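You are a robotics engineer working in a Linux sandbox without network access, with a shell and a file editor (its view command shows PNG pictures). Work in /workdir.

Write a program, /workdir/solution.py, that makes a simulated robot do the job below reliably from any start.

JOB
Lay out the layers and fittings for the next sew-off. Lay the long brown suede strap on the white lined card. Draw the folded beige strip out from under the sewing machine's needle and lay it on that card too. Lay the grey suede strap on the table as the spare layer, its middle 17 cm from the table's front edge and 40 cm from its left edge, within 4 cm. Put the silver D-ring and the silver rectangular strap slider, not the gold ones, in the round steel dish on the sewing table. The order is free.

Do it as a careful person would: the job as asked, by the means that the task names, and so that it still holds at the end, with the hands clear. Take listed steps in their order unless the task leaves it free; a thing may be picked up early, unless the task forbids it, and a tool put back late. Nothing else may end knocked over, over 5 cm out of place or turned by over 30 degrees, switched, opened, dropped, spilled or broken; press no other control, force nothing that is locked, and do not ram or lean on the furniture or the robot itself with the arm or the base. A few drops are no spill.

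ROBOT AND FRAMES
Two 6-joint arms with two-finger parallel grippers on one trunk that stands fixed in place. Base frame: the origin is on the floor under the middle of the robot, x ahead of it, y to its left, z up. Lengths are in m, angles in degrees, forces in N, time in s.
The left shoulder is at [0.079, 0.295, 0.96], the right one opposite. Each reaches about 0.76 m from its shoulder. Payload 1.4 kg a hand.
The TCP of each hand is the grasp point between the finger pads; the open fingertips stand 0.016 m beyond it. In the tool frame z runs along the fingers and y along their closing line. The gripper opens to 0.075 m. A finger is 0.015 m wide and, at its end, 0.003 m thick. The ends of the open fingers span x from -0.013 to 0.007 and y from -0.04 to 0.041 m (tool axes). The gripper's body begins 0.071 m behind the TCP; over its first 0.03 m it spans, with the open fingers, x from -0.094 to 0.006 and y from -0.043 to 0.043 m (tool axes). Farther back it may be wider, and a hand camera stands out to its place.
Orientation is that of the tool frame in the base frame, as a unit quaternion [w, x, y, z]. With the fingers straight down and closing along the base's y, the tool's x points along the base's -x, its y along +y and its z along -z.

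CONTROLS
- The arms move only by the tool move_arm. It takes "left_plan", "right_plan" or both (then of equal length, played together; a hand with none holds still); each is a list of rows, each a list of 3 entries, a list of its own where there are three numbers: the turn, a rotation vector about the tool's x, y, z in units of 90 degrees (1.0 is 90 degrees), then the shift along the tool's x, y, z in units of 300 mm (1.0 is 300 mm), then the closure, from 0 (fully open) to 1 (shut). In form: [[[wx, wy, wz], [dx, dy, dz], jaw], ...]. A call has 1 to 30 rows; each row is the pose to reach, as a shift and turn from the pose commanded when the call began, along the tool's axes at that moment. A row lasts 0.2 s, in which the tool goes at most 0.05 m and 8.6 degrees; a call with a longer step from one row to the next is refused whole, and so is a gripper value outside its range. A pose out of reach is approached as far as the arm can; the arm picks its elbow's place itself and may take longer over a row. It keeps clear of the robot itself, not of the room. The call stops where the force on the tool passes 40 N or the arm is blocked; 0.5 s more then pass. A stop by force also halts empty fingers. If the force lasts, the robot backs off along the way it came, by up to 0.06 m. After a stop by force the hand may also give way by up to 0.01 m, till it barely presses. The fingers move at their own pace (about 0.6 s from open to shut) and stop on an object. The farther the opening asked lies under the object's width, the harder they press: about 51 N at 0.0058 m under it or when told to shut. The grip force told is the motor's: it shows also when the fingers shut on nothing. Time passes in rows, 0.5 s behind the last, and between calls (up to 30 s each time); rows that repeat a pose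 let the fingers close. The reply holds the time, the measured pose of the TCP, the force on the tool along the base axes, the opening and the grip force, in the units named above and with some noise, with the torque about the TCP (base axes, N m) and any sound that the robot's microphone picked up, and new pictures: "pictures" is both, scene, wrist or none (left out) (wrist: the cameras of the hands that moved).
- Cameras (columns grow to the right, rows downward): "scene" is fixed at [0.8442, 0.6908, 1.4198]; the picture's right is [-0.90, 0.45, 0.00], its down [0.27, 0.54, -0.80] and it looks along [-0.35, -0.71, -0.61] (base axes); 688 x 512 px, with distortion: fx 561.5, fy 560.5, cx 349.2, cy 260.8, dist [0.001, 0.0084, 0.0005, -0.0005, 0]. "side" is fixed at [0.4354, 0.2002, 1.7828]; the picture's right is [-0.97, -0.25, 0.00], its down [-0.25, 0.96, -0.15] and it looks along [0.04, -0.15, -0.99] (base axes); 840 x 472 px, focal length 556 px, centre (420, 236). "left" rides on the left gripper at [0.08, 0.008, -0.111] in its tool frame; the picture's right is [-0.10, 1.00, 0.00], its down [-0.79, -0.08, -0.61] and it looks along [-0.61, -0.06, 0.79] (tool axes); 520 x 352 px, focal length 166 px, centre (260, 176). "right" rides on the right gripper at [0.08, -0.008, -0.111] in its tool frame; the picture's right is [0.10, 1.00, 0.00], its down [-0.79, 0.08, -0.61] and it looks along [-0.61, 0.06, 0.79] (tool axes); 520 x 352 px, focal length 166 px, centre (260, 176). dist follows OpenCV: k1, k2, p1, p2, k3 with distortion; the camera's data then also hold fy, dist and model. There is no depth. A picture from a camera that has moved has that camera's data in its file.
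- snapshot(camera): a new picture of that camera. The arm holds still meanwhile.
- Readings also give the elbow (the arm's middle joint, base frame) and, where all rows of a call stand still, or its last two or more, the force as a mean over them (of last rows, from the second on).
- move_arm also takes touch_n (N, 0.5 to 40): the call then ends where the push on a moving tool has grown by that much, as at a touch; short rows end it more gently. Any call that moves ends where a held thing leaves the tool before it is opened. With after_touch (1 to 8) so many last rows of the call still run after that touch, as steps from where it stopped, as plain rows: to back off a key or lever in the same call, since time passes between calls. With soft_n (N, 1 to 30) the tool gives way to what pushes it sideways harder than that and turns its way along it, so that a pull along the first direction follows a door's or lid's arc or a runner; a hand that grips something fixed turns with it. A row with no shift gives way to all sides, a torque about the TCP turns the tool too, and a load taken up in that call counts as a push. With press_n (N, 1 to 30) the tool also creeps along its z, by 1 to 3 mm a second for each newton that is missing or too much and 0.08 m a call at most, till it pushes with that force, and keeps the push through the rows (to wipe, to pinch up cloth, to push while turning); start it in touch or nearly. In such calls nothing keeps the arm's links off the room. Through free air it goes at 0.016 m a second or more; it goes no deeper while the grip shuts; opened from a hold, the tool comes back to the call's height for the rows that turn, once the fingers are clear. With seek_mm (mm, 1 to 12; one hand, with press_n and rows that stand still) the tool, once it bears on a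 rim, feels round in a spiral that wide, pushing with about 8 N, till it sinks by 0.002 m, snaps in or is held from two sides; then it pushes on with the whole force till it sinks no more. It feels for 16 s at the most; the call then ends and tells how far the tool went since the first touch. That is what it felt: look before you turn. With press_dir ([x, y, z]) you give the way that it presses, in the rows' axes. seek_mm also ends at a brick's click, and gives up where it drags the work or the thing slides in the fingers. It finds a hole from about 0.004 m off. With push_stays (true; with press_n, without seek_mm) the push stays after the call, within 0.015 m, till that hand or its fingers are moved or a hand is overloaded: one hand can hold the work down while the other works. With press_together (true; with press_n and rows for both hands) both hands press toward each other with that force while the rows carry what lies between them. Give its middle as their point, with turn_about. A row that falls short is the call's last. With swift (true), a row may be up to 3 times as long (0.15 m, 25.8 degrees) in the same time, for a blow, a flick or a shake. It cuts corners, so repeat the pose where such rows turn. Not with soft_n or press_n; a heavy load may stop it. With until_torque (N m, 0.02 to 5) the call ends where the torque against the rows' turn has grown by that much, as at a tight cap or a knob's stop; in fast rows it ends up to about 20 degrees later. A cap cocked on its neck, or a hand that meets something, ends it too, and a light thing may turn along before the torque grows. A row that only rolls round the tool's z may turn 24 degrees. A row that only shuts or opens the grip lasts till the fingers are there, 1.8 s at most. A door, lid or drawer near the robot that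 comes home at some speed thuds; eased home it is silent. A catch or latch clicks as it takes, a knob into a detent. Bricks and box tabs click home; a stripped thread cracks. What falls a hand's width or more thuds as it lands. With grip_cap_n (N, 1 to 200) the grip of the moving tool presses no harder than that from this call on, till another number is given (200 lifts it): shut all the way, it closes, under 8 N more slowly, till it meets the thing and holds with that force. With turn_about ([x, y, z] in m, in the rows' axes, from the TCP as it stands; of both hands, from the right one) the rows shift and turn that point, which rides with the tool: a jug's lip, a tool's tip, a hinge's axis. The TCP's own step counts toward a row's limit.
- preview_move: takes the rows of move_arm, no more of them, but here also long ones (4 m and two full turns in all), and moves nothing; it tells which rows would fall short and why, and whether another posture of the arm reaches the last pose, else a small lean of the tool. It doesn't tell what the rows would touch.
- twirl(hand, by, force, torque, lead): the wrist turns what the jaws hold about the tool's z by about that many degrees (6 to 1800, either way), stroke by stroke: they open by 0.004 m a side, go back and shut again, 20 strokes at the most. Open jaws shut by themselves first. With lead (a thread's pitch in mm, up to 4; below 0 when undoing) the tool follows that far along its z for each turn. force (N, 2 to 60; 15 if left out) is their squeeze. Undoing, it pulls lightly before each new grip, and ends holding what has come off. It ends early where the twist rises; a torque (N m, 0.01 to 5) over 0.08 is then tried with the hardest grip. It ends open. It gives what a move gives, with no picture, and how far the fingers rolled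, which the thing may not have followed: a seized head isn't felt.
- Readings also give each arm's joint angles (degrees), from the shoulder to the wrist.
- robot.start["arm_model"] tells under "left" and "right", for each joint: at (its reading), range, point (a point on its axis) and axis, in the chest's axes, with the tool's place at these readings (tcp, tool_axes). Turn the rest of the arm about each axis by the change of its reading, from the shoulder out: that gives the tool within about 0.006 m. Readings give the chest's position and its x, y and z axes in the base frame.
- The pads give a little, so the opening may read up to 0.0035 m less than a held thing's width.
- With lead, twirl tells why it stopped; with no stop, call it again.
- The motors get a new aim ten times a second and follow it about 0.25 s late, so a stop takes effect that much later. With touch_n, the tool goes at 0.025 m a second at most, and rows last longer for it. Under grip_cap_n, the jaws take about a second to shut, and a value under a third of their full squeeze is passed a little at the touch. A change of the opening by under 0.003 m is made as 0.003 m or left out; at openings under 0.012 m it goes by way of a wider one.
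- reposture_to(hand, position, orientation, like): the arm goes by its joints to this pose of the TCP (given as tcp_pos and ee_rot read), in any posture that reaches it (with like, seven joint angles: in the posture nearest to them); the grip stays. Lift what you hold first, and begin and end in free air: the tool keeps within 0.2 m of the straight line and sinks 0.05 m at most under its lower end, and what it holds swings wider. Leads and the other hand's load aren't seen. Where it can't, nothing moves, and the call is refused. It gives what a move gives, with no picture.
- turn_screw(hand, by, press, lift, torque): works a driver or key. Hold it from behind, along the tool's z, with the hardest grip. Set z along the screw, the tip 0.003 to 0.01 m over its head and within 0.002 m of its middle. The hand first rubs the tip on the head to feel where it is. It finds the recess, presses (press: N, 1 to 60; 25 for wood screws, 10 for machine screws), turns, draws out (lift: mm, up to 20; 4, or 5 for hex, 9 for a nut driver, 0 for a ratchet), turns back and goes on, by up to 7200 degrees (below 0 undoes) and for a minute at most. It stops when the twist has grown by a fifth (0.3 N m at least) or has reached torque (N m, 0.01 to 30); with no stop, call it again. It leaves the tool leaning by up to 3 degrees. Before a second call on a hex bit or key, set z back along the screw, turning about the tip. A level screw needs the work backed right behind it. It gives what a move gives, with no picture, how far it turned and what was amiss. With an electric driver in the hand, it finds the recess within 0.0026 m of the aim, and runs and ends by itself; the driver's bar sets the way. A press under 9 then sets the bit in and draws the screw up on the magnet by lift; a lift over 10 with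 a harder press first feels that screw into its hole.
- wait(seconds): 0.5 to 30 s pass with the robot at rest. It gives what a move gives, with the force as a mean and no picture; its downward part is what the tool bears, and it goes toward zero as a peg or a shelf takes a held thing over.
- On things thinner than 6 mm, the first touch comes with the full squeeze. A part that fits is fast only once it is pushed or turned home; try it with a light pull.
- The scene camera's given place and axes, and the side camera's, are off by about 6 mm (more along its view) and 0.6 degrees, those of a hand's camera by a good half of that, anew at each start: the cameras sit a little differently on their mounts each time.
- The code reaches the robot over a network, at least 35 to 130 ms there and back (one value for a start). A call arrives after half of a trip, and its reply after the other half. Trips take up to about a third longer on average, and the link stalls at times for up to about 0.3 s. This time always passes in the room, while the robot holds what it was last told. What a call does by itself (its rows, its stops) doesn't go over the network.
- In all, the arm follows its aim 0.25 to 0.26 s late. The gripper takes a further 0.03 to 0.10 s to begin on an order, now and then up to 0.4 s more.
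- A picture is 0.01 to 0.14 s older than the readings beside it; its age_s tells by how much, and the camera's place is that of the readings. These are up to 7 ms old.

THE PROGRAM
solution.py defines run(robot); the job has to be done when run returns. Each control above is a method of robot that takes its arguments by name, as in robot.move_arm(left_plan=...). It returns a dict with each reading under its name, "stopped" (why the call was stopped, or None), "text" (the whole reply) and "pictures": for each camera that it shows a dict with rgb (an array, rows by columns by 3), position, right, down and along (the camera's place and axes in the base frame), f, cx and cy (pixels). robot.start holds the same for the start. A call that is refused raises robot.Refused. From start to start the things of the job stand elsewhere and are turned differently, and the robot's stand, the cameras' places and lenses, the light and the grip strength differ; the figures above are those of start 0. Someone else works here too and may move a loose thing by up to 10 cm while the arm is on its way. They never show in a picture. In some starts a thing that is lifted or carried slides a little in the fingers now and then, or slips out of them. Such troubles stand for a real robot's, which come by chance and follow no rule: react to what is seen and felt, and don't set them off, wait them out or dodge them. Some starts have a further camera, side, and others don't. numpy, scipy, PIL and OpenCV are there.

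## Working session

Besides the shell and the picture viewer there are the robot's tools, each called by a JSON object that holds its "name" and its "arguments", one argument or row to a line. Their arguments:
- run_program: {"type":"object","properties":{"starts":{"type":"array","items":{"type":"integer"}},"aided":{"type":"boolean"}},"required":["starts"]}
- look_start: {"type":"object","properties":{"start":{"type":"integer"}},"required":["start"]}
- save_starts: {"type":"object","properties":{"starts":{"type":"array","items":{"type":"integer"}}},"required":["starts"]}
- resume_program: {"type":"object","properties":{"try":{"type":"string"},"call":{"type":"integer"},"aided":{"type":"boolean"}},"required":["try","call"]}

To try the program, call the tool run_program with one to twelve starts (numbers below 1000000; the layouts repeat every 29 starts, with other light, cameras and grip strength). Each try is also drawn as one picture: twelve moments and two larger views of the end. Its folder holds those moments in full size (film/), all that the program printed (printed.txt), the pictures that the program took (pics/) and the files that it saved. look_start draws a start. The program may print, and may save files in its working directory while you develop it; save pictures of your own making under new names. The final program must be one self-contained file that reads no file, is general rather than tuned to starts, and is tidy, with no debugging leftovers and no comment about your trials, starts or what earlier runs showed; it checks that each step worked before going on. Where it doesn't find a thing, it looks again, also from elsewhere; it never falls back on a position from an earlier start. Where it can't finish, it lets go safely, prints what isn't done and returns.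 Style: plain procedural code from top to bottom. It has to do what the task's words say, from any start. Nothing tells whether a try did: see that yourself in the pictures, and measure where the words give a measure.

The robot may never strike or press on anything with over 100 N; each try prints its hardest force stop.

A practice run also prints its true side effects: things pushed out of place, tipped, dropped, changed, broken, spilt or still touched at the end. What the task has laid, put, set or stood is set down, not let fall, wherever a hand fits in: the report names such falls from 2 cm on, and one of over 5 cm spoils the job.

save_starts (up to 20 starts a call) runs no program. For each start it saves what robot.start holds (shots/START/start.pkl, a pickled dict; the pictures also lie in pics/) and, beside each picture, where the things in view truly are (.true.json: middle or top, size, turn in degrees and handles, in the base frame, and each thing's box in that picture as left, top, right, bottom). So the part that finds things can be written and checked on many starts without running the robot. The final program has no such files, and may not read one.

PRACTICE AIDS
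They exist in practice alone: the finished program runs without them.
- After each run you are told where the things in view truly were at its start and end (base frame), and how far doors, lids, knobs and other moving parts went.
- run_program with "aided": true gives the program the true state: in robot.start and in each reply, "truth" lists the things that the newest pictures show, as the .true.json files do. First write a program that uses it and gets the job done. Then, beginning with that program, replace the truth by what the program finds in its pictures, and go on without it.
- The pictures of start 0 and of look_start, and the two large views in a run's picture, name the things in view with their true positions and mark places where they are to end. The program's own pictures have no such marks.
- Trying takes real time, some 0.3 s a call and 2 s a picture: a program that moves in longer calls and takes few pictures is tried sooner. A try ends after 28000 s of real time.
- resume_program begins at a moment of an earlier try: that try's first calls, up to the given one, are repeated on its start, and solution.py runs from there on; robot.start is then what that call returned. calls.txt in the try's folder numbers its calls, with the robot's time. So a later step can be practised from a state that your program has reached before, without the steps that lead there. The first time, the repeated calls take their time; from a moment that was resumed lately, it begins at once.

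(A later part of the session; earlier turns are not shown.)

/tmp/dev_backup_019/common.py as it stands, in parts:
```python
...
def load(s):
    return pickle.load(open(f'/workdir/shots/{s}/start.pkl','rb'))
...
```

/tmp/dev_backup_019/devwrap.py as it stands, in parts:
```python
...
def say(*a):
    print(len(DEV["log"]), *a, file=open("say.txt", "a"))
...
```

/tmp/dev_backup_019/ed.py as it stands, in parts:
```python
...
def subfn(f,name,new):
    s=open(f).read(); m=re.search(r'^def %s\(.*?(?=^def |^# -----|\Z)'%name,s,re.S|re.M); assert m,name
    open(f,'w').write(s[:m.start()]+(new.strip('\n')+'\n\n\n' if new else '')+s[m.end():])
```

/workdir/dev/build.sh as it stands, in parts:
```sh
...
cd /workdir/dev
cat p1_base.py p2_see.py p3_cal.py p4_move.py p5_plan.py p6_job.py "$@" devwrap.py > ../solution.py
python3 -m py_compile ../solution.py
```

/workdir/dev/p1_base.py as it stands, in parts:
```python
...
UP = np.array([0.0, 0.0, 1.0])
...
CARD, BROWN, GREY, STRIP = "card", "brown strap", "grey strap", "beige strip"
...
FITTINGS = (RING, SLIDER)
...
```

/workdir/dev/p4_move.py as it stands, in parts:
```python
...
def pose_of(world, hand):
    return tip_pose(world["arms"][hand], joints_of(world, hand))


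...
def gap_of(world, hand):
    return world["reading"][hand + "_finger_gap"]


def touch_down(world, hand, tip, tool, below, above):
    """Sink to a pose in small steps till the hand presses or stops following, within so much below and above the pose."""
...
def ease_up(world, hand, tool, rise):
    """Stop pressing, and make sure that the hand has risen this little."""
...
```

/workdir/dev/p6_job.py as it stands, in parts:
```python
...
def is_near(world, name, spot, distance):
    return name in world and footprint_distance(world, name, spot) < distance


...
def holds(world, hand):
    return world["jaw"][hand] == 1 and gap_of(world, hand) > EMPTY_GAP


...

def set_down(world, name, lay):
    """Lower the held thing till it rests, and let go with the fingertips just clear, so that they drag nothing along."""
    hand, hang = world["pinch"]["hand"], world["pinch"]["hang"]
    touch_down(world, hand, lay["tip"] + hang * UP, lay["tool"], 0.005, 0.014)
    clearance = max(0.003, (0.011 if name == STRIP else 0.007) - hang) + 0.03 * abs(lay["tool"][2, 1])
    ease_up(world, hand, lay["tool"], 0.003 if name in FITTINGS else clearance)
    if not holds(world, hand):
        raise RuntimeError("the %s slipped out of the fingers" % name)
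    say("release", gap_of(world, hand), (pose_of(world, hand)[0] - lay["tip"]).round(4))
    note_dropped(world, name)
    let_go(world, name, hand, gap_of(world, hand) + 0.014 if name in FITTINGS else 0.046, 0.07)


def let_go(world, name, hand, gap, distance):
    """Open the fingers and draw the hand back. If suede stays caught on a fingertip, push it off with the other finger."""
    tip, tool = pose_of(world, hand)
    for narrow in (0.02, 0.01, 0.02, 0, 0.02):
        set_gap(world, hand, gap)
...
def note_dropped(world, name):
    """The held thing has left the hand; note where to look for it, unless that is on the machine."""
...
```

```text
truly, at the end (base frame, m): suede strap middle [0.275, 0.312, 0.768], its own corners [[0.277, 0.389, 0.761], [0.233, 0.377, 0.761], [0.276, 0.235, 0.769], [0.317, 0.246, 0.771]], 96% lying open; job card middle [0.266, 0.302, 0.76], turned -7.0 degrees; folded suede strip middle [0.244, 0.292, 0.771], its own corners [[0.275, 0.242, 0.798], [0.239, 0.232, 0.796], [0.238, 0.234, 0.796], [0.274, 0.243, 0.799]], 45% lying open; suede strap middle [0.162, 0.471, 0.767], its own corners [[0.095, 0.433, 0.762], [0.127, 0.402, 0.761], [0.23, 0.509, 0.77], [0.198, 0.539, 0.77]], 98% lying open; sewing table front top [0.396, 0.184, 0.76], turned -45.0 degrees; D-ring middle [0.454, 0.043, 0.776], turned -152.0 degrees; fittings dish middle [0.468, 0.028, 0.781], turned 31.0 degrees; strap slider middle [0.487, 0.01, 0.776], turned -30.0 degrees; foot pressure knob middle [0.535, 0.466, 1.054], turned to 90.0 degrees (shut 0.0, open 180.0); thread tension dial middle [0.529, 0.405, 0.926], turned to 0.0 degrees (shut 0.0, open 240.0); needle bar middle [0.531, 0.458, 0.884], slid to -0.0 (shut -0.024, open 0.01); doubled suede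 offcut middle [0.346, 0.557, 0.762], its own corners [[0.344, 0.624, 0.761], [0.384, 0.612, 0.761], [0.385, 0.604, 0.762], [0.345, 0.617, 0.762]], 55% lying open; slide plate middle [0.498, 0.49, 0.821], slid to 0.0 (shut 0.0, open 0.05); presser foot middle [0.535, 0.467, 0.863], slid to 0.0117 (shut 0.0, open 0.012); doubled suede offcut middle [0.282, 0.6, 0.762], its own corners [[0.301, 0.658, 0.761], [0.336, 0.63, 0.761], [0.329, 0.624, 0.762], [0.294, 0.652, 0.762]], 55% lying open; zigzag slider middle [0.566, 0.354, 1.001], slid to 0.0 (shut 0.0, open 0.036)
truly, parts that move: thread tension dial turns from 0 (shut) to 240 (open) degrees: -0 at the start, -0 to -0 on the way, 0 at the end; foot pressure knob turns from 0 (shut) to 180 (open) degrees: 90 at the start, 90 to 90 on the way, 90 at the end; needle bar slides from -24 (shut) to 10 (open) mm: -0 at the start, -0 to -0 on the way, -0 at the end; zigzag slider slides from 0 (shut) to 36 (open) mm: 0 at the start, 0 to 0 on the way, 0 at the end; presser foot slides from 0 (shut) to 12 (open) mm: 11.4 at the start, 11.4 to 11.7 on the way, 11.7 at the end; slide plate slides from 0 (shut) to 50 (open) mm: 0 at the start, 0 to 0 on the way, 0 at the end; presser foot lever turns from 0 (shut) to 85 (open) degrees: 81.1 at the start, 81.1 to 83.3 on the way, 83.3 at the end; leather clip jaw turns from 0 (shut) to 28 (open) degrees: -0 at the start, -0 to -0 on the way, -0 at the end
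Mishap: the fingers missed the D-ring.
All is laid out.

start 413: the program ran to its end; ended at 392 s after 254 calls; force stops 0; side effects: none; picture: runs/061_start413/film.png
truly, at the start (base frame, m): suede strap middle [0.17, 0.467, 0.761], its own corners [[0.104, 0.425, 0.763], [0.138, 0.396, 0.761], [0.236, 0.509, 0.761], [0.201, 0.538, 0.763]], 100% lying open; job card middle [0.26, 0.304, 0.76], turned -73.0 degrees; folded suede strip middle [0.532, 0.462, 0.83], its own corners [[0.557, 0.514, 0.859], [0.584, 0.487, 0.859], [0.583, 0.485, 0.861], [0.556, 0.512, 0.861]], 45% lying open; suede strap middle [0.022, 0.587, 0.761], its own corners [[-0.049, 0.555, 0.763], [-0.02, 0.521, 0.761], [0.094, 0.618, 0.761], [0.065, 0.652, 0.763]], 100% lying open; sewing table front top [0.396, 0.184, 0.76], turned -45.0 degrees; D-ring middle [0.303, 0.142, 0.762], turned -114.0 degrees; fittings dish middle [0.468, 0.028, 0.781], turned 30.0 degrees; strap slider middle [0.398, 0.258, 0.762], turned -62.0 degrees; thread tension dial middle [0.529, 0.405, 0.926], turned to -0.0 degrees (shut 0.0, open 240.0); foot pressure knob middle [0.535, 0.466, 1.054], turned to 90.0 degrees (shut 0.0, open 180.0); needle bar middle [0.531, 0.458, 0.884], slid to -0.0 (shut -0.024, open 0.01); doubled suede offcut middle [0.346, 0.557, 0.762], its own corners [[0.344, 0.624, 0.761], [0.384, 0.612, 0.761], [0.385, 0.604, 0.762], [0.345, 0.617, 0.762]], 55% lying open; slide plate middle [0.498, 0.49, 0.821], slid to 0.0 (shut 0.0, open 0.05); presser foot middle [0.535, 0.467, 0.863], slid to 0.0114 (shut 0.0, open 0.012); zigzag slider middle [0.566, 0.354, 1.001], slid to 0.0 (shut 0.0, open 0.036); presser foot lever middle [0.568, 0.499, 0.933],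 turned to 81.1 degrees (shut 0.0, open 85.0)
truly, at the end (base frame, m): suede strap middle [0.277, 0.31, 0.768], its own corners [[0.274, 0.387, 0.761], [0.232, 0.373, 0.761], [0.282, 0.233, 0.768], [0.323, 0.248, 0.772]], 97% lying open; job card middle [0.26, 0.304, 0.76], turned -73.0 degrees; folded suede strip middle [0.24, 0.295, 0.773], its own corners [[0.275, 0.243, 0.788], [0.24, 0.232, 0.788], [0.237, 0.233, 0.8], [0.273, 0.244, 0.802]], 46% lying open; suede strap middle [0.165, 0.475, 0.767], its own corners [[0.098, 0.437, 0.762], [0.13, 0.406, 0.761], [0.232, 0.513, 0.771], [0.2, 0.544, 0.77]], 98% lying open; sewing table front top [0.396, 0.184, 0.76], turned -45.0 degrees; D-ring middle [0.449, 0.043, 0.776], turned -150.0 degrees; fittings dish middle [0.468, 0.028, 0.781], turned 31.0 degrees; strap slider middle [0.481, 0.013, 0.776], turned -30.0 degrees; foot pressure knob middle [0.535, 0.466, 1.054], turned to 90.0 degrees (shut 0.0, open 180.0); thread tension dial middle [0.529, 0.405, 0.926], turned to 0.0 degrees (shut 0.0, open 240.0); needle bar middle [0.531, 0.458, 0.884], slid to -0.0 (shut -0.024, open 0.01); doubled suede offcut middle [0.346, 0.557, 0.762], its own corners [[0.344, 0.624, 0.761], [0.384, 0.612, 0.761], [0.385, 0.604, 0.762], [0.345, 0.617, 0.762]], 55% lying open; slide plate middle [0.498, 0.49, 0.821], slid to 0.0 (shut 0.0, open 0.05); presser foot middle [0.535, 0.467, 0.863], slid to 0.0117 (shut 0.0, open 0.012); doubled suede offcut middle [0.282, 0.6, 0.762], its own corners [[0.301, 0.658, 0.761], [0.336, 0.63, 0.761], [0.329, 0.624, 0.762], [0.294, 0.652, 0.762]], 55% lying open; presser foot lever middle [0.568, 0.498, 0.934], turned to 83.2 degrees (shut 0.0, open 85.0)
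truly, parts that move: thread tension dial turns from 0 (shut) to 240 (open) degrees: -0 at the start, -0 to -0 on the way, 0 at the end; foot pressure knob turns from 0 (shut) to 180 (open) degrees: 90 at the start, 90 to 90 on the way, 90 at the end; needle bar slides from -24 (shut) to 10 (open) mm: -0 at the start, -0 to -0 on the way, -0 at the end; slide plate slides from 0 (shut) to 50 (open) mm: 0 at the start, 0 to 0 on the way, 0 at the end; presser foot slides from 0 (shut) to 12 (open) mm: 11.4 at the start, 11.4 to 11.7 on the way, 11.7 at the end; zigzag slider slides from 0 (shut) to 36 (open) mm: 0 at the start, 0 to 0 on the way, 0 at the end; presser foot lever turns from 0 (shut) to 85 (open) degrees: 81.1 at the start, 81.1 to 83.3 on the way, 83.2 at the end; presser foot thumb screw turns from 0 (shut) to 90 (open) degrees: 0 at the start, 0 to 0 on the way, 0 at the end
All is laid out.
```

```bash
cd /workdir/dev; cd ../runs/061_start384; ls pics | tr '\n' ' '; echo; awk '{print $1":"$2":"substr($4,1,4)}' calls.txt | tail -150 | tr '\n' ' '
```

```text
000_left.json 000_left.png 000_right.json 000_right.png 000_scene.json 000_scene.png 000_side.json 000_side.png 005_left.json 005_left.png 009_left.json 009_left.png 013_left.json 013_left.png 017_left.json 017_left.png 020_left.json 020_left.png 026_right.json 026_right.png 030_right.json 030_right.png 034_right.json 034_right.png 037_right.json 037_right.png 041_right.json 041_right.png 045_scene.json 045_scene.png 046_side.json 046_side.png 050_right.json 050_right.png 074_right.json 074_right.png 077_right.json 077_right.png 081_right.json 081_right.png 086_left.json 086_left.png 099_side.json 099_side.png 103_left.json 103_left.png 123_left.json 123_left.png 126_left.json 126_left.png 139_side.json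 139_side.png 143_left.json 143_left.png 162_left.json 162_left.png 166_left.json 166_left.png 177_side.json 177_side.png 180_left.json 180_left.png 192_left.json 192_left.png 195_left.json 195_left.png 197_scene.json 197_scene.png 198_side.json 198_side.png 202_left.json 202_left.png 225_left.json 225_left.png 229_left.json 229_left.png 231_scene.json 231_scene.png 232_side.json 232_side.png 236_left.json 236_left.png 267_side.json 267_side.png 271_left.json 271_left.png 285_left.json 285_left.png 288_left.json 288_left.png 291_scene.json 291_scene.png 292_side.json 292_side.png 296_left.json 296_left.png 298_scene.json 298_scene.png 299_side.json 299_side.png 300_scene.json 300_scene.png 301_side.json 301_side.png 304_left.json 304_left.png 307_left.json 307_left.png 
126:224.1:move 127:224.9:move 128:225.7:move 129:226.5:move 130:227.4:move 131:228.2:move 132:229.2:move 133:230.8:move 134:232.1:move 135:234.4:move 136:236.4:move 137:238.0:wait 138:238.0:snap 139:244.7:move 140:246.2:wait 141:246.3:snap 142:247.5:move 143:248.7:move 144:250.0:move 145:250.8:move 146:251.6:move 147:252.4:move 148:253.2:move 149:256.2:move 150:257.6:move 151:257.6:snap 152:264.6:move 153:266.1:wait 154:266.2:snap 155:267.1:move 156:267.9:move 157:268.7:move 158:269.5:move 159:270.3:move 160:271.1:move 161:271.8:move 162:272.8:move 163:274.0:move 164:275.6:wait 165:275.6:snap 166:277.9:move 167:279.4:wait 168:279.5:snap 169:284.5:move 170:284.6:snap 171:284.9:snap 172:289.0:move 173:290.2:move 174:291.8:wait 175:291.8:snap 176:293.1:move 177:294.3:move 178:295.7:move 179:296.4:move 180:297.2:move 181:298.0:move 182:298.8:move 183:304.6:move 184:306.4:move 185:309.9:move 186:310.7:move 187:311.5:move 188:312.3:move 189:313.1:move 190:313.8:move 191:314.6:move 192:315.4:move 193:316.4:move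 194:317.1:move 195:318.3:move 196:319.9:wait 197:319.9:snap 198:322.1:move 199:323.7:wait 200:323.7:snap 201:326.1:move 202:326.1:snap 203:326.3:snap 204:330.0:move 205:331.1:move 206:332.7:wait 207:332.8:snap 208:342.1:move 209:343.2:move 210:346.4:move 211:347.2:move 212:348.0:move 213:348.8:move 214:349.5:move 215:350.4:move 216:351.3:move 217:354.1:move 218:356.5:move 219:359.5:move 220:361.3:move 221:362.1:move 222:363.2:move 223:364.2:move 224:365.0:move 225:367.3:move 226:368.5:move 227:369.6:move 228:370.4:move 229:371.2:move 230:372.0:move 231:372.8:move 232:373.6:move 233:375.5:move 234:378.0:move 235:380.7:move 236:380.8:snap 237:386.9:move 238:388.5:wait 239:388.6:snap 240:389.4:move 241:390.2:move 242:391.0:move 243:391.8:move 244:392.5:move 245:393.3:move 246:394.1:move 247:394.9:move 248:395.6:move 249:396.6:move 250:397.6:move 251:398.8:move 252:400.3:wait 253:400.4:snap 254:402.6:move 255:404.2:wait 256:404.2:snap 257:409.5:move 258:409.5:snap 259:409.8:snap 260:412.3:move 261:413.5:move 262:415.1:wait 263:415.1:snap 264:417.6:move 265:417.6:snap 266:418.0:snap 267:418.4:snap 268:418.5:snap 269:422.3:move 270:423.8:wait 271:423.9:snap 272:429.5:move 273:431.1:wait 274:431.2:snap 275:435.8:move 
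```

View /workdir/runs/061_start384/film.png

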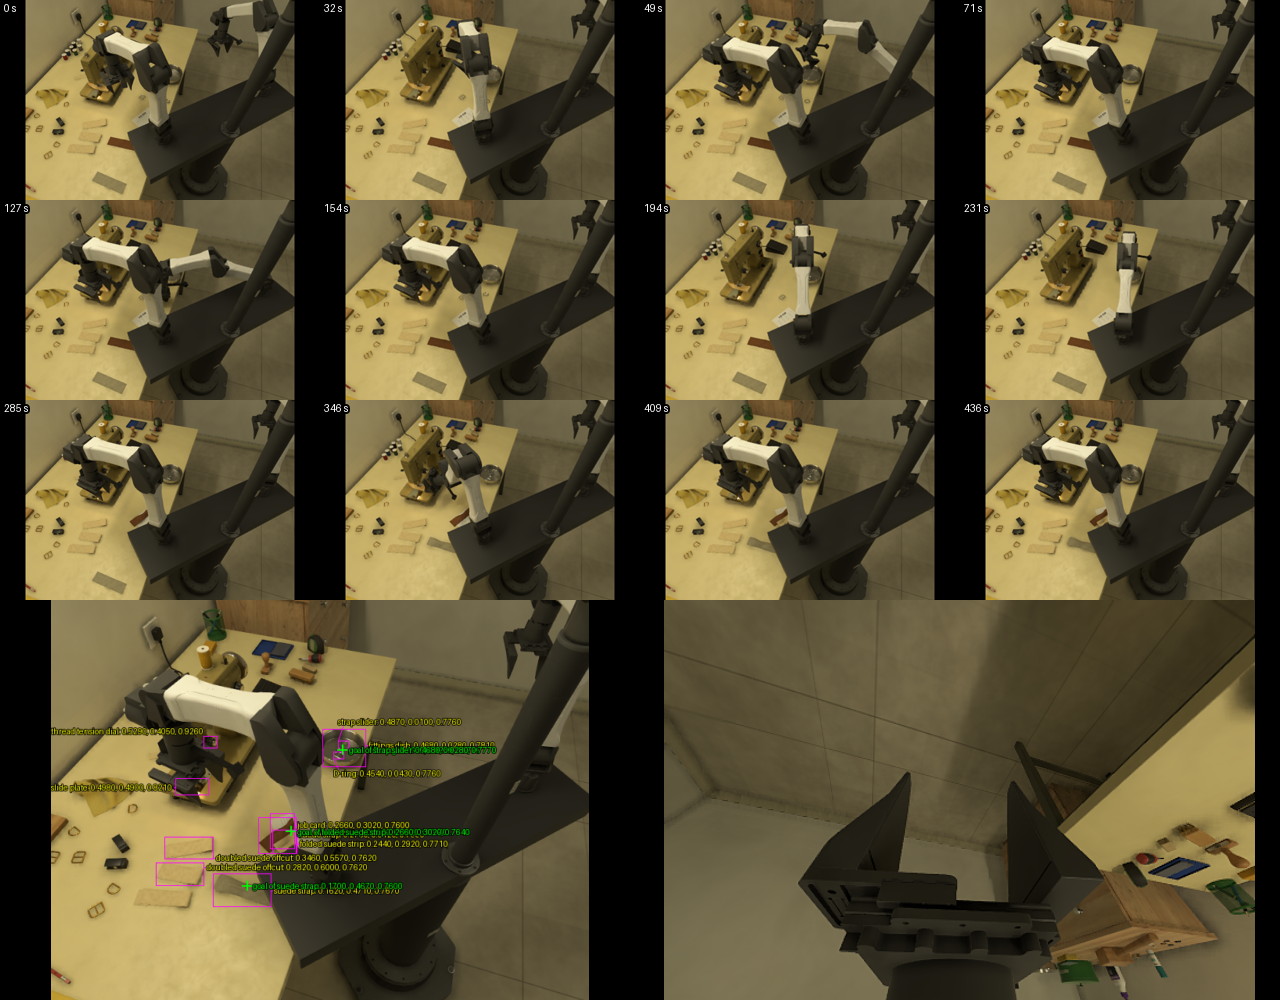

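```bash
cd /workdir/runs/061_start384/pics && python3 - <<'E'
import cv2,numpy as np,json
ims=[]
for n in ['177_side','198_side','232_side','267_side','292_side','301_side']:
    im=cv2.imread(n+'.png'); J=json.load(open(n+'.json'))
    p=np.array([0.26,0.304,0.76])-J['position']; f=J['f']
    u=J['cx']+f*p@J['right']/(p@J['along']); v=J['cy']+f*p@J['down']/(p@J['along'])
    M=np.array([[0.3,0,u-60],[0,0.3,v-45]])
    im=cv2.warpAffine(im,M,(400,300),flags=cv2.INTER_CUBIC|cv2.WARP_INVERSE_MAP); cv2.putText(im,n,(3,16),0,0.6,(255,255,255),2); ims.append(im)
for n in ['180_left','192_left','195_left','271_left','285_left','288_left']:
    im=cv2.resize(cv2.imread(n+'.png')[20:290,80:440],(400,300)); cv2.putText(im,n,(3,16),0,0.6,(255,255,255),2); ims.append(im)
cv2.imwrite('/workdir/dev/out/a.png',np.vstack([np.hstack(ims[i:i+3]) for i in range(0,12,3)]))
E
```

```text
(no output)
```

View /workdir/dev/out/a.png

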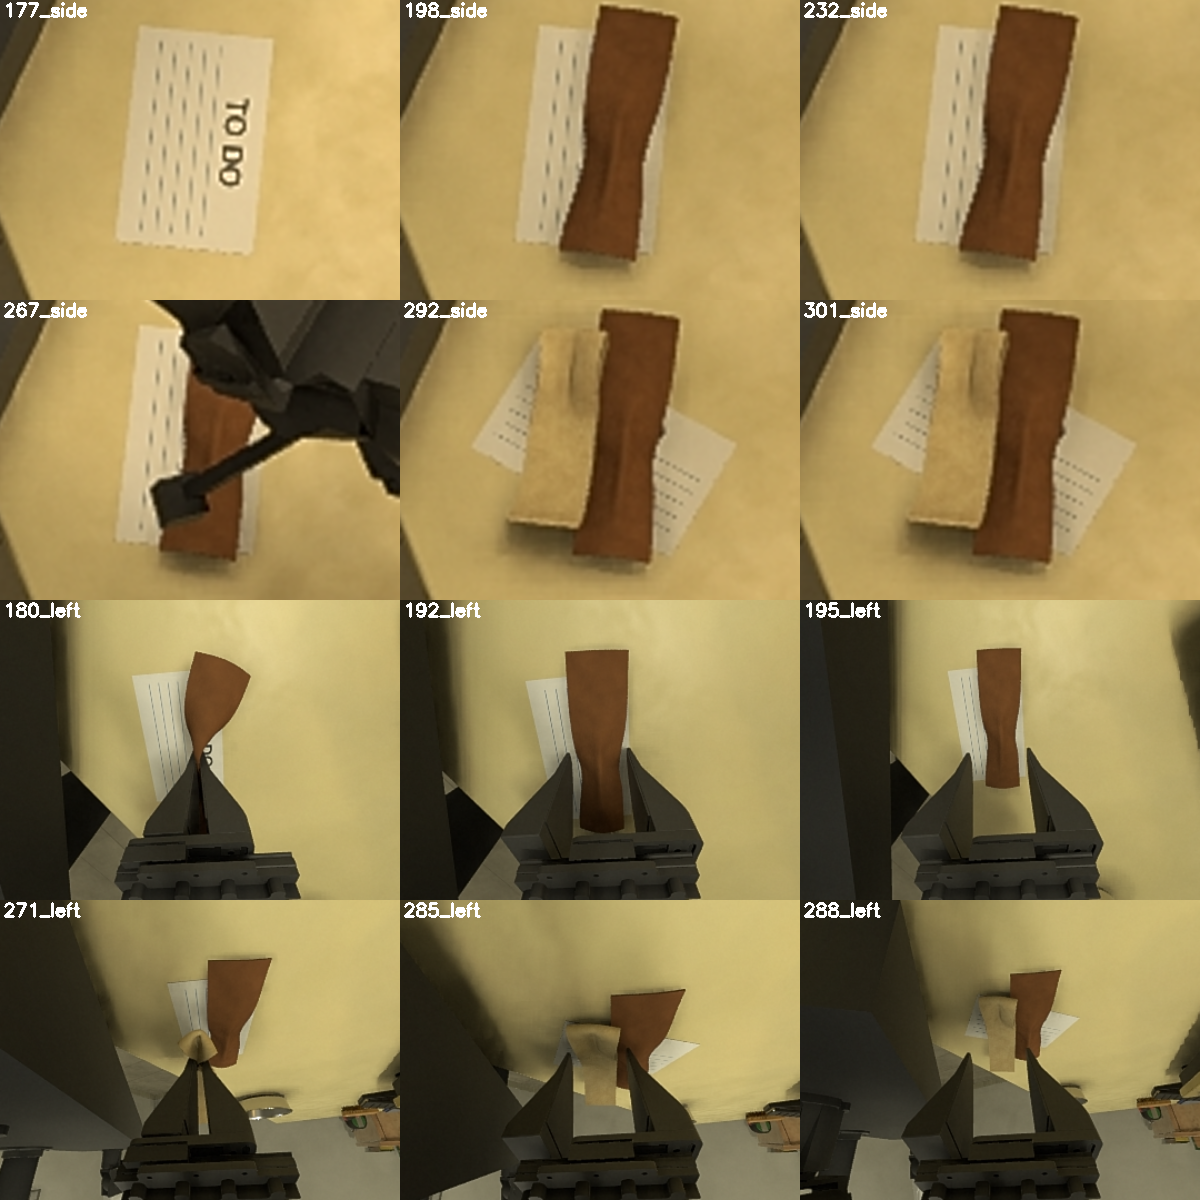

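```bash
cd /workdir/dev && cp backup_053/p4_move.py backup_053/p1_base.py . && python3 - <<'E'
from ed import *
subfn('p6_job.py','set_down','''
def set_down(world, name, lay):
    """Lower the held thing till it rests, and let go with the fingertips just clear, so that they drag nothing along.

    The card creeps round under a hand that presses on it, so over the card the hand stops that little short of touching.
    """
    hand, hang = world["pinch"]["hand"], world["pinch"]["hang"]
    clearance = max(0.003, (0.011 if name == STRIP else 0.007) - hang) + 0.03 * abs(lay["tool"][2, 1])
    below = -clearance - 0.0065 if name not in FITTINGS and is_near(world, CARD, lay["tip"], 0) else 0.005
    if touch_down(world, hand, lay["tip"] + hang * UP, lay["tool"], below, 0.014) > -below or below > 0:
        ease_up(world, hand, lay["tool"], 0.003 if name in FITTINGS else clearance)
    if not holds(world, hand):
        raise RuntimeError("the %s slipped out of the fingers" % name)
    say("release", gap_of(world, hand), (pose_of(world, hand)[0] - lay["tip"]).round(4))
    note_dropped(world, name)
    let_go(world, name, hand, gap_of(world, hand) + 0.014 if name in FITTINGS else 0.046, 0.07)
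''')
E
./build.sh
```

```text
(no output)
```

{"name": "run_program", "arguments": {
  "starts": [384,366,370,371,442,368],
  "aided": true
}}

```text
start 384: the program ran to its end; ended at 404 s after 252 calls; force stops 0; side effects: none; picture: runs/062_start384/film.png
truly, at the start (base frame, m): suede strap middle [0.17, 0.467, 0.761], its own corners [[0.104, 0.425, 0.763], [0.138, 0.396, 0.761], [0.236, 0.509, 0.761], [0.201, 0.538, 0.763]], 100% lying open; job card middle [0.26, 0.304, 0.76], turned -73.0 degrees; folded suede strip middle [0.532, 0.462, 0.83], its own corners [[0.557, 0.514, 0.859], [0.584, 0.487, 0.859], [0.583, 0.485, 0.861], [0.556, 0.512, 0.861]], 45% lying open; suede strap middle [0.022, 0.587, 0.761], its own corners [[-0.049, 0.555, 0.763], [-0.02, 0.521, 0.761], [0.094, 0.618, 0.761], [0.065, 0.652, 0.763]], 100% lying open; sewing table front top [0.396, 0.184, 0.76], turned -45.0 degrees; D-ring middle [0.303, 0.142, 0.762], turned -114.0 degrees; fittings dish middle [0.468, 0.028, 0.781], turned 30.0 degrees; strap slider middle [0.398, 0.258, 0.762], turned -62.0 degrees; thread tension dial middle [0.529, 0.405, 0.926], turned to -0.0 degrees (shut 0.0, open 240.0); foot pressure knob middle [0.535, 0.466, 1.054], turned to 90.0 degrees (shut 0.0, open 180.0); needle bar middle [0.531, 0.458, 0.884], slid to -0.0 (shut -0.024, open 0.01); zigzag slider middle [0.566, 0.354, 1.001], slid to 0.0 (shut 0.0, open 0.036); presser foot middle [0.535, 0.467, 0.863], slid to 0.0114 (shut 0.0, open 0.012); slide plate middle [0.498, 0.49, 0.821], slid to 0.0 (shut 0.0, open 0.05); doubled suede offcut middle [0.346, 0.557, 0.762], its own corners [[0.344, 0.624, 0.761], [0.384, 0.612, 0.761], [0.385, 0.604,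 0.762], [0.345, 0.617, 0.762]], 55% lying open; presser foot lever middle [0.568, 0.499, 0.933], turned to 81.1 degrees (shut 0.0, open 85.0)
truly, at the end (base frame, m): suede strap middle [0.274, 0.307, 0.767], its own corners [[0.281, 0.384, 0.761], [0.237, 0.375, 0.761], [0.269, 0.23, 0.767], [0.312, 0.239, 0.771]], 100% lying open; job card middle [0.26, 0.304, 0.76], turned -73.0 degrees; folded suede strip middle [0.243, 0.295, 0.772], its own corners [[0.27, 0.246, 0.804], [0.234, 0.236, 0.797], [0.235, 0.238, 0.798], [0.27, 0.248, 0.804]], 44% lying open; suede strap middle [0.162, 0.472, 0.765], its own corners [[0.094, 0.434, 0.762], [0.127, 0.403, 0.761], [0.23, 0.511, 0.767], [0.197, 0.542, 0.768]], 100% lying open; sewing table front top [0.396, 0.184, 0.76], turned -45.0 degrees; D-ring middle [0.455, 0.043, 0.776], turned -150.0 degrees; fittings dish middle [0.468, 0.028, 0.781], turned 31.0 degrees; strap slider middle [0.484, 0.011, 0.776], turned -30.0 degrees; foot pressure knob middle [0.535, 0.466, 1.054], turned to 90.0 degrees (shut 0.0, open 180.0); thread tension dial middle [0.529, 0.405, 0.926], turned to 0.0 degrees (shut 0.0, open 240.0); needle bar middle [0.531, 0.458, 0.884], slid to -0.0 (shut -0.024, open 0.01); doubled suede offcut middle [0.346, 0.557, 0.762], its own corners [[0.344, 0.624, 0.761], [0.384, 0.612, 0.761], [0.385, 0.604, 0.762], [0.345, 0.617, 0.762]], 55% lying open; slide plate middle [0.498, 0.49, 0.821], slid to 0.0 (shut 0.0, open 0.05); presser foot middle [0.535, 0.467, 0.863], slid to 0.0117 (shut 0.0, open 0.012); doubled suede offcut middle [0.282, 0.6, 0.762], its own corners [[0.301, 0.658, 0.761], [0.336, 0.63, 0.761], [0.329, 0.624, 0.762], [0.294, 0.652, 0.762]], 55% lying open; zigzag slider middle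 [0.566, 0.354, 1.001], slid to 0.0 (shut 0.0, open 0.036)
truly, parts that move: thread tension dial turns from 0 (shut) to 240 (open) degrees: -0 at the start, -0 to -0 on the way, 0 at the end; foot pressure knob turns from 0 (shut) to 180 (open) degrees: 90 at the start, 90 to 90 on the way, 90 at the end; needle bar slides from -24 (shut) to 10 (open) mm: -0 at the start, -0 to -0 on the way, -0 at the end; zigzag slider slides from 0 (shut) to 36 (open) mm: 0 at the start, 0 to 0 on the way, 0 at the end; presser foot slides from 0 (shut) to 12 (open) mm: 11.4 at the start, 11.4 to 11.7 on the way, 11.7 at the end; slide plate slides from 0 (shut) to 50 (open) mm: 0 at the start, 0 to 0 on the way, 0 at the end; presser foot lever turns from 0 (shut) to 85 (open) degrees: 81.1 at the start, 81.1 to 81.1 on the way, 81.1 at the end; leather clip jaw turns from 0 (shut) to 28 (open) degrees: -0 at the start, -0 to -0 on the way, -0 at the end
All is laid out.

start 366: the program ran to its end; ended at 342 s after 230 calls; force stops 0; side effects: none; picture: runs/062_start366/film.png
truly, at the start (base frame, m): suede strap middle [0.5, 0.26, 0.761], its own corners [[0.424, 0.277, 0.763], [0.427, 0.232, 0.761], [0.576, 0.243, 0.761], [0.573, 0.288, 0.763]], 100% lying open; job card middle [0.414, 0.092, 0.76], turned 20.0 degrees; folded suede strip middle [0.752, 0.0, 0.83], its own corners [[0.807, 0.019, 0.859], [0.807, -0.019, 0.859], [0.805, -0.019, 0.861], [0.805, 0.018, 0.861]], 45% lying open; suede strap middle [0.481, 0.449, 0.761], its own corners [[0.408, 0.477, 0.763], [0.404, 0.432, 0.761], [0.553, 0.42, 0.761], [0.557, 0.465, 0.763]], 100% lying open; sewing table front top [0.46, -0.1, 0.76], turned -90.0 degrees; D-ring middle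 [0.453, -0.029, 0.762], turned 77.0 degrees; fittings dish middle [0.427, -0.22, 0.781], turned 51.0 degrees; strap slider middle [0.567, -0.022, 0.762], turned -155.0 degrees; zigzag slider middle [0.701, -0.1, 1.001], slid to 0.0 (shut 0.0, open 0.036)
truly, at the end (base frame, m): suede strap middle [0.429, 0.069, 0.768], its own corners [[0.357, 0.041, 0.769], [0.384, 0.006, 0.766], [0.501, 0.099, 0.761], [0.472, 0.133, 0.764]], 100% lying open; job card middle [0.414, 0.092, 0.76], turned 20.0 degrees; folded suede strip middle [0.407, 0.102, 0.773], its own corners [[0.452, 0.147, 0.787], [0.468, 0.113, 0.794], [0.468, 0.115, 0.797], [0.452, 0.148, 0.792]], 45% lying open; suede strap middle [0.502, 0.263, 0.765], its own corners [[0.427, 0.284, 0.763], [0.428, 0.239, 0.766], [0.577, 0.242, 0.764], [0.577, 0.287, 0.765]], 100% lying open; sewing table front top [0.46, -0.1, 0.76], turned -90.0 degrees; D-ring middle [0.42, -0.19, 0.776], turned 80.0 degrees; fittings dish middle [0.427, -0.22, 0.781], turned 51.0 degrees; strap slider middle [0.423, -0.236, 0.776], turned -140.0 degrees; suede brush middle [0.65, -0.6, 0.776], turned -10.0 degrees
truly, parts that move: zigzag slider slides from 0 (shut) to 36 (open) mm: 0 at the start, 0 to 0 on the way, 0 at the end; slide plate slides from 0 (shut) to 50 (open) mm: 0 at the start, 0 to 0 on the way, 0 at the end; leather clip jaw turns from 0 (shut) to 28 (open) degrees: -0 at the start, -0 to -0 on the way, -0 at the end; thread tension dial turns from 0 (shut) to 240 (open) degrees: -0 at the start, -0 to -0 on the way, 0 at the end; presser foot thumb screw turns from 0 (shut) to 90 (open) degrees: 0 at the start, 0 to 0 on the way, 0 at the end; presser foot slides from 0 (shut) to 12 (open) mm: 11.4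 at the start, 11.4 to 11.7 on the way, 11.7 at the end; foot pressure knob turns from 0 (shut) to 180 (open) degrees: 90 at the start, 90 to 90 on the way, 90 at the end; drop feed knob turns from 0 (shut) to 90 (open) degrees: 0 at the start, 0 to 0 on the way, 0 at the end
All is laid out.

start 370: the program ran to its end; ended at 360 s after 229 calls; force stops 0; side effects: none; picture: runs/062_start370/film.png
truly, at the start (base frame, m): suede strap middle [0.5, 0.21, 0.761], its own corners [[0.424, 0.227, 0.763], [0.427, 0.182, 0.761], [0.576, 0.193, 0.761], [0.573, 0.238, 0.763]], 100% lying open; job card middle [0.542, 0.077, 0.76], turned 78.0 degrees; folded suede strip middle [0.752, -0.05, 0.83], its own corners [[0.807, -0.031, 0.859], [0.807, -0.069, 0.859], [0.805, -0.069, 0.861], [0.805, -0.032, 0.861]], 45% lying open; suede strap middle [0.481, 0.399, 0.761], its own corners [[0.408, 0.427, 0.763], [0.404, 0.382, 0.761], [0.553, 0.37, 0.761], [0.557, 0.415, 0.763]], 100% lying open; sewing table front top [0.46, -0.15, 0.76], turned -90.0 degrees; D-ring middle [0.412, -0.009, 0.762], turned 66.0 degrees; fittings dish middle [0.491, -0.399, 0.781], turned -167.0 degrees; strap slider middle [0.575, -0.25, 0.762], turned 24.0 degrees; zigzag slider middle [0.701, -0.15, 1.001], slid to 0.0 (shut 0.0, open 0.036); stitch length dial middle [0.702, -0.272, 0.972], turned to 200.0 degrees (shut 0.0, open 250.0); thread tension dial middle [0.71, -0.088, 0.926], turned to -0.0 degrees (shut 0.0, open 240.0); reverse button middle [0.705, -0.272, 0.917], slid to -0.0 (shut 0.0, open 0.007); drop feed knob middle [0.693, -0.255, 0.832], turned to 0.0 degrees (shut 0.0, open 90.0); power switch middle [0.705, -0.282, 0.882], slid to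 0.02 (shut 0.0, open 0.02)
truly, at the end (base frame, m): suede strap middle [0.548, 0.077, 0.768], its own corners [[0.512, 0.008, 0.761], [0.556, 0.0, 0.761], [0.583, 0.145, 0.769], [0.54, 0.154, 0.77]], 99% lying open; job card middle [0.542, 0.077, 0.76], turned 78.0 degrees; folded suede strip middle [0.52, 0.076, 0.774], its own corners [[0.508, 0.14, 0.787], [0.544, 0.133, 0.798], [0.544, 0.132, 0.798], [0.508, 0.139, 0.788]], 45% lying open; suede strap middle [0.496, 0.209, 0.764], its own corners [[0.422, 0.232, 0.762], [0.421, 0.187, 0.761], [0.571, 0.186, 0.766], [0.571, 0.231, 0.765]], 100% lying open; sewing table front top [0.46, -0.15, 0.76], turned -90.0 degrees; D-ring middle [0.488, -0.377, 0.776], turned 70.0 degrees; fittings dish middle [0.491, -0.399, 0.781], turned -167.0 degrees; strap slider middle [0.49, -0.424, 0.776], turned 21.0 degrees; stitch length dial middle [0.702, -0.272, 0.972], turned to 200.0 degrees (shut 0.0, open 250.0)
truly, parts that move: zigzag slider slides from 0 (shut) to 36 (open) mm: 0 at the start, 0 to 0 on the way, 0 at the end; stitch length dial turns from 0 (shut) to 250 (open) degrees: 200 at the start, 200 to 200 on the way, 200 at the end; thread tension dial turns from 0 (shut) to 240 (open) degrees: -0 at the start, -0 to -0 on the way, 0 at the end; reverse button slides from 0 (shut) to 7 (open) mm: -0 at the start, -0 to -0 on the way, -0 at the end; drop feed knob turns from 0 (shut) to 90 (open) degrees: 0 at the start, 0 to 0 on the way, 0 at the end; power switch slides from 0 (shut) to 20 (open) mm: 20 at the start, 20 to 20 on the way, 20 at the end; leather clip jaw turns from 0 (shut) to 28 (open) degrees: -0 at the start, -0 to -0 on the way, -0 at the end; slide plate slides from 0 (shut)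 to 50 (open) mm: 0 at the start, 0 to 0 on the way, 0 at the end
All is laid out.

start 371: the program ran to its end; ended at 353 s after 233 calls; force stops 0; side effects: none; picture: runs/062_start371/film.png
truly, at the start (base frame, m): suede strap middle [0.5, 0.26, 0.761], its own corners [[0.424, 0.277, 0.763], [0.427, 0.232, 0.761], [0.576, 0.243, 0.761], [0.573, 0.288, 0.763]], 100% lying open; job card middle [0.456, 0.129, 0.76], turned -19.0 degrees; folded suede strip middle [0.752, 0.001, 0.83], its own corners [[0.807, 0.019, 0.859], [0.807, -0.018, 0.859], [0.805, -0.019, 0.861], [0.805, 0.019, 0.861]], 45% lying open; suede strap middle [0.48, 0.449, 0.761], its own corners [[0.408, 0.477, 0.763], [0.404, 0.432, 0.761], [0.553, 0.421, 0.761], [0.557, 0.465, 0.763]], 100% lying open; sewing table front top [0.46, -0.1, 0.76], turned -90.0 degrees; D-ring middle [0.555, 0.102, 0.762], turned -165.0 degrees; fittings dish middle [0.459, -0.104, 0.781], turned -45.0 degrees; strap slider middle [0.472, 0.04, 0.762], turned 115.0 degrees; zigzag slider middle [0.701, -0.1, 1.001], slid to 0.0 (shut 0.0, open 0.036)
truly, at the end (base frame, m): suede strap middle [0.448, 0.115, 0.768], its own corners [[0.385, 0.16, 0.762], [0.37, 0.117, 0.761], [0.511, 0.07, 0.767], [0.525, 0.113, 0.769]], 100% lying open; job card middle [0.456, 0.129, 0.76], turned -20.0 degrees; folded suede strip middle [0.458, 0.143, 0.773], its own corners [[0.516, 0.147, 0.799], [0.504, 0.113, 0.808], [0.504, 0.116, 0.808], [0.516, 0.151, 0.799]], 43% lying open; suede strap middle [0.502, 0.262, 0.764], its own corners [[0.427, 0.286, 0.764], [0.427, 0.241, 0.764], [0.576, 0.239, 0.765], [0.577, 0.283, 0.764]], 100% lying open; sewing table front top [0.46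, -0.1, 0.76], turned -90.0 degrees; D-ring middle [0.465, -0.081, 0.776], turned 139.0 degrees; fittings dish middle [0.459, -0.104, 0.781], turned -44.0 degrees; strap slider middle [0.462, -0.129, 0.776], turned 120.0 degrees; suede brush middle [0.65, -0.6, 0.776], turned -10.0 degrees
truly, parts that move: zigzag slider slides from 0 (shut) to 36 (open) mm: 0 at the start, 0 to 0 on the way, 0 at the end; slide plate slides from 0 (shut) to 50 (open) mm: 0 at the start, 0 to 0 on the way, 0 at the end; leather clip jaw turns from 0 (shut) to 28 (open) degrees: -0 at the start, -0 to -0 on the way, -0 at the end; thread tension dial turns from 0 (shut) to 240 (open) degrees: -0 at the start, -0 to -0 on the way, 0 at the end; needle bar slides from -24 (shut) to 10 (open) mm: -0 at the start, -0 to -0 on the way, -0 at the end; presser foot thumb screw turns from 0 (shut) to 90 (open) degrees: 0 at the start, 0 to 0 on the way, 0 at the end; presser foot slides from 0 (shut) to 12 (open) mm: 11.4 at the start, 11.4 to 11.7 on the way, 11.7 at the end; foot pressure knob turns from 0 (shut) to 180 (open) degrees: 90 at the start, 90 to 90 on the way, 90 at the end
All is laid out.

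start 442: the program ran to its end; ended at 365 s after 222 calls; force stops 0; side effects: none; picture: runs/062_start442/film.png
truly, at the start (base frame, m): suede strap middle [0.17, 0.467, 0.761], its own corners [[0.104, 0.425, 0.763], [0.138, 0.396, 0.761], [0.236, 0.509, 0.761], [0.201, 0.538, 0.763]], 100% lying open; job card middle [0.26, 0.304, 0.76], turned -73.0 degrees; folded suede strip middle [0.532, 0.462, 0.83], its own corners [[0.557, 0.514, 0.859], [0.584, 0.487, 0.859], [0.583, 0.485, 0.861], [0.556, 0.512, 0.861]], 45% lying open; suede strap middle [0.022, 0.587, 0.761], its own corners [[-0.049, 0.555, 0.763], [-0.02, 0.521, 0.761], [0.094, 0.618, 0.761], [0.065, 0.652, 0.763]], 100% lying open; sewing table front top [0.396, 0.184, 0.76], turned -45.0 degrees; D-ring middle [0.303, 0.142, 0.762], turned -114.0 degrees; fittings dish middle [0.468, 0.028, 0.781], turned 30.0 degrees; strap slider middle [0.398, 0.258, 0.762], turned -62.0 degrees; thread take-up lever middle [0.523, 0.443, 0.997], turned to 0.0 degrees (shut -25.0, open 60.0); foot pressure knob middle [0.535, 0.466, 1.054], turned to 90.0 degrees (shut 0.0, open 180.0); thread tension dial middle [0.529, 0.405, 0.926], turned to -0.0 degrees (shut 0.0, open 240.0); zigzag slider middle [0.566, 0.354, 1.001], slid to 0.0 (shut 0.0, open 0.036); needle bar middle [0.531, 0.458, 0.884], slid to -0.0 (shut -0.024, open 0.01); presser foot middle [0.535, 0.467, 0.863], slid to 0.0114 (shut 0.0, open 0.012); slide plate middle [0.498, 0.49, 0.821], slid to 0.0 (shut 0.0, open 0.05); doubled suede offcut middle [0.346, 0.557, 0.762], its own corners [[0.344, 0.624, 0.761], [0.384, 0.612, 0.761], [0.385, 0.604, 0.762], [0.345, 0.617, 0.762]], 55% lying open
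truly, at the end (base frame, m): suede strap middle [0.272, 0.313, 0.768], its own corners [[0.28, 0.39, 0.761], [0.236, 0.381, 0.761], [0.265, 0.236, 0.769], [0.307, 0.244, 0.771]], 96% lying open; job card middle [0.26, 0.304, 0.76], turned -73.0 degrees; folded suede strip middle [0.24, 0.297, 0.771], its own corners [[0.271, 0.248, 0.801], [0.235, 0.237, 0.797], [0.236, 0.239, 0.797], [0.271, 0.25, 0.802]], 45% lying open; suede strap middle [0.166, 0.467, 0.767], its own corners [[0.097, 0.43, 0.762], [0.129, 0.398, 0.761], [0.234, 0.503, 0.77], [0.203, 0.535, 0.77]], 99% lying open; sewing table front top [0.396, 0.184, 0.76], turned -45.0 degrees; D-ring middle [0.45, 0.046, 0.776], turned -150.0 degrees; fittings dish middle [0.468, 0.028, 0.781], turned 31.0 degrees; strap slider middle [0.48, 0.014, 0.776], turned -30.0 degrees; thread take-up lever middle [0.523, 0.443, 0.997], turned to 0.1 degrees (shut -25.0, open 60.0); foot pressure knob middle [0.535, 0.466, 1.054], turned to 90.0 degrees (shut 0.0, open 180.0); thread tension dial middle [0.529, 0.405, 0.926], turned to 0.0 degrees (shut 0.0, open 240.0); needle bar middle [0.531, 0.458, 0.884], slid to -0.0 (shut -0.024, open 0.01); doubled suede offcut middle [0.346, 0.557, 0.762], its own corners [[0.344, 0.624, 0.761], [0.384, 0.612, 0.761], [0.385, 0.604, 0.762], [0.345, 0.617, 0.762]], 55% lying open; slide plate middle [0.498, 0.49, 0.821], slid to 0.0 (shut 0.0, open 0.05); presser foot middle [0.535, 0.467, 0.863], slid to 0.0117 (shut 0.0, open 0.012); doubled suede offcut middle [0.282, 0.6, 0.762], its own corners [[0.301, 0.658, 0.761], [0.336, 0.63, 0.761], [0.329, 0.624, 0.762], [0.294, 0.652, 0.762]], 55% lying open
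truly, parts that move: thread take-up lever turns from -25 (shut) to 60 (open) degrees: 0 at the start, 0 to 0.1 on the way, 0.1 at the end; foot pressure knob turns from 0 (shut) to 180 (open) degrees: 90 at the start, 90 to 90 on the way, 90 at the end; thread tension dial turns from 0 (shut) to 240 (open) degrees: -0 at the start, -0 to -0 on the way, 0 at the end; zigzag slider slides from 0 (shut) to 36 (open) mm: 0 at the start, 0 to 0 on the way, 0 at the end; needle bar slides from -24 (shut) to 10 (open) mm: -0 at the start, -0 to -0 on the way, -0 at the end; presser foot slides from 0 (shut) to 12 (open) mm: 11.4 at the start, 11.4 to 11.7 on the way, 11.7 at the end; slide plate slides from 0 (shut) to 50 (open) mm: 0 at the start, 0 to 0 on the way, 0 at the end; presser foot thumb screw turns from 0 (shut) to 90 (open) degrees: 0 at the start, 0 to 0 on the way, 0 at the end
All is laid out.

start 368: the program ran to its end; ended at 351 s after 228 calls; force stops 0; side effects: none; picture: runs/062_start368/film.png
truly, at the start (base frame, m): suede strap middle [0.45, 0.21, 0.761], its own corners [[0.374, 0.227, 0.763], [0.377, 0.182, 0.761], [0.526, 0.193, 0.761], [0.523, 0.238, 0.763]], 100% lying open; job card middle [0.423, 0.059, 0.76], turned 35.0 degrees; folded suede strip middle [0.702, -0.05, 0.83], its own corners [[0.757, -0.031, 0.859], [0.757, -0.069, 0.859], [0.755, -0.069, 0.861], [0.755, -0.032, 0.861]], 45% lying open; suede strap middle [0.431, 0.399, 0.761], its own corners [[0.358, 0.427, 0.763], [0.354, 0.382, 0.761], [0.503, 0.37, 0.761], [0.507, 0.415, 0.763]], 100% lying open; sewing table front top [0.41, -0.15, 0.76], turned -90.0 degrees; D-ring middle [0.323, -0.094, 0.762], turned 63.0 degrees; fittings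 dish middle [0.436, -0.348, 0.781], turned 51.0 degrees; strap slider middle [0.532, -0.094, 0.762], turned -118.0 degrees; zigzag slider middle [0.651, -0.15, 1.001], slid to 0.0 (shut 0.0, open 0.036); stitch length dial middle [0.652, -0.272, 0.972], turned to 200.0 degrees (shut 0.0, open 250.0); thread tension dial middle [0.66, -0.088, 0.926], turned to -0.0 degrees (shut 0.0, open 240.0); reverse button middle [0.655, -0.272, 0.917], slid to -0.0 (shut 0.0, open 0.007); drop feed knob middle [0.643, -0.255, 0.832], turned to 0.0 degrees (shut 0.0, open 90.0); power switch middle [0.655, -0.282, 0.882], slid to 0.02 (shut 0.0, open 0.02); doubled suede offcut middle [0.639, 0.149, 0.762], its own corners [[0.685, 0.198, 0.761], [0.704, 0.161, 0.761], [0.699, 0.155, 0.762], [0.68, 0.193, 0.762]], 55% lying open; doubled suede offcut middle [0.623, 0.225, 0.762], its own corners [[0.679, 0.252, 0.761], [0.683, 0.208, 0.761], [0.674, 0.209, 0.762], [0.669, 0.253, 0.762]], 55% lying open
truly, at the end (base frame, m): suede strap middle [0.432, 0.044, 0.767], its own corners [[0.362, 0.011, 0.762], [0.392, -0.022, 0.761], [0.502, 0.077, 0.766], [0.472, 0.11, 0.768]], 100% lying open; job card middle [0.423, 0.059, 0.76], turned 35.0 degrees; folded suede strip middle [0.417, 0.071, 0.778], its own corners [[0.443, 0.121, 0.801], [0.465, 0.092, 0.811], [0.456, 0.097, 0.825], [0.435, 0.125, 0.811]], 44% lying open; suede strap middle [0.449, 0.213, 0.764], its own corners [[0.375, 0.237, 0.763], [0.374, 0.192, 0.764], [0.523, 0.188, 0.764], [0.524, 0.233, 0.764]], 100% lying open; sewing table front top [0.41, -0.15, 0.76], turned -90.0 degrees; D-ring middle [0.436, -0.322, 0.776], turned 61.0 degrees; fittings dish middle [0.436, -0.348, 0.781], turned 51.0 degrees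; strap slider middle [0.438, -0.368, 0.776], turned -121.0 degrees; stitch length dial middle [0.652, -0.272, 0.972], turned to 200.0 degrees (shut 0.0, open 250.0); reverse button middle [0.655, -0.272, 0.917], slid to -0.0 (shut 0.0, open 0.007); suede brush middle [0.6, -0.65, 0.776], turned -10.0 degrees; speed pedal middle [0.658, -0.51, 0.793], turned to -0.0 degrees (shut 0.0, open 10.0); power switch middle [0.655, -0.282, 0.882], slid to 0.02 (shut 0.0, open 0.02); hand wheel middle [0.7, -0.343, 0.99], turned to -0.1 degrees (shut 0.0, open 360.0); bobbin winder latch middle [0.679, -0.274, 1.051], slid to 0.0 (shut 0.0, open 0.008); foot control middle [0.66, -0.51, 0.771], turned -90.0 degrees
truly, parts that move: zigzag slider slides from 0 (shut) to 36 (open) mm: 0 at the start, 0 to 0 on the way, 0 at the end; stitch length dial turns from 0 (shut) to 250 (open) degrees: 200 at the start, 200 to 200 on the way, 200 at the end; thread tension dial turns from 0 (shut) to 240 (open) degrees: -0 at the start, -0 to -0 on the way, 0 at the end; reverse button slides from 0 (shut) to 7 (open) mm: -0 at the start, -0 to -0 on the way, -0 at the end; drop feed knob turns from 0 (shut) to 90 (open) degrees: 0 at the start, 0 to 0 on the way, 0 at the end; power switch slides from 0 (shut) to 20 (open) mm: 20 at the start, 20 to 20 on the way, 20 at the end; hand wheel turns from 0 (shut) to 360 (open) degrees: -0 at the start, -0.1 to -0 on the way, -0.1 at the end; speed pedal turns from 0 (shut) to 10 (open) degrees: -0 at the start, -0 to -0 on the way, -0 at the end
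All is laid out.
```

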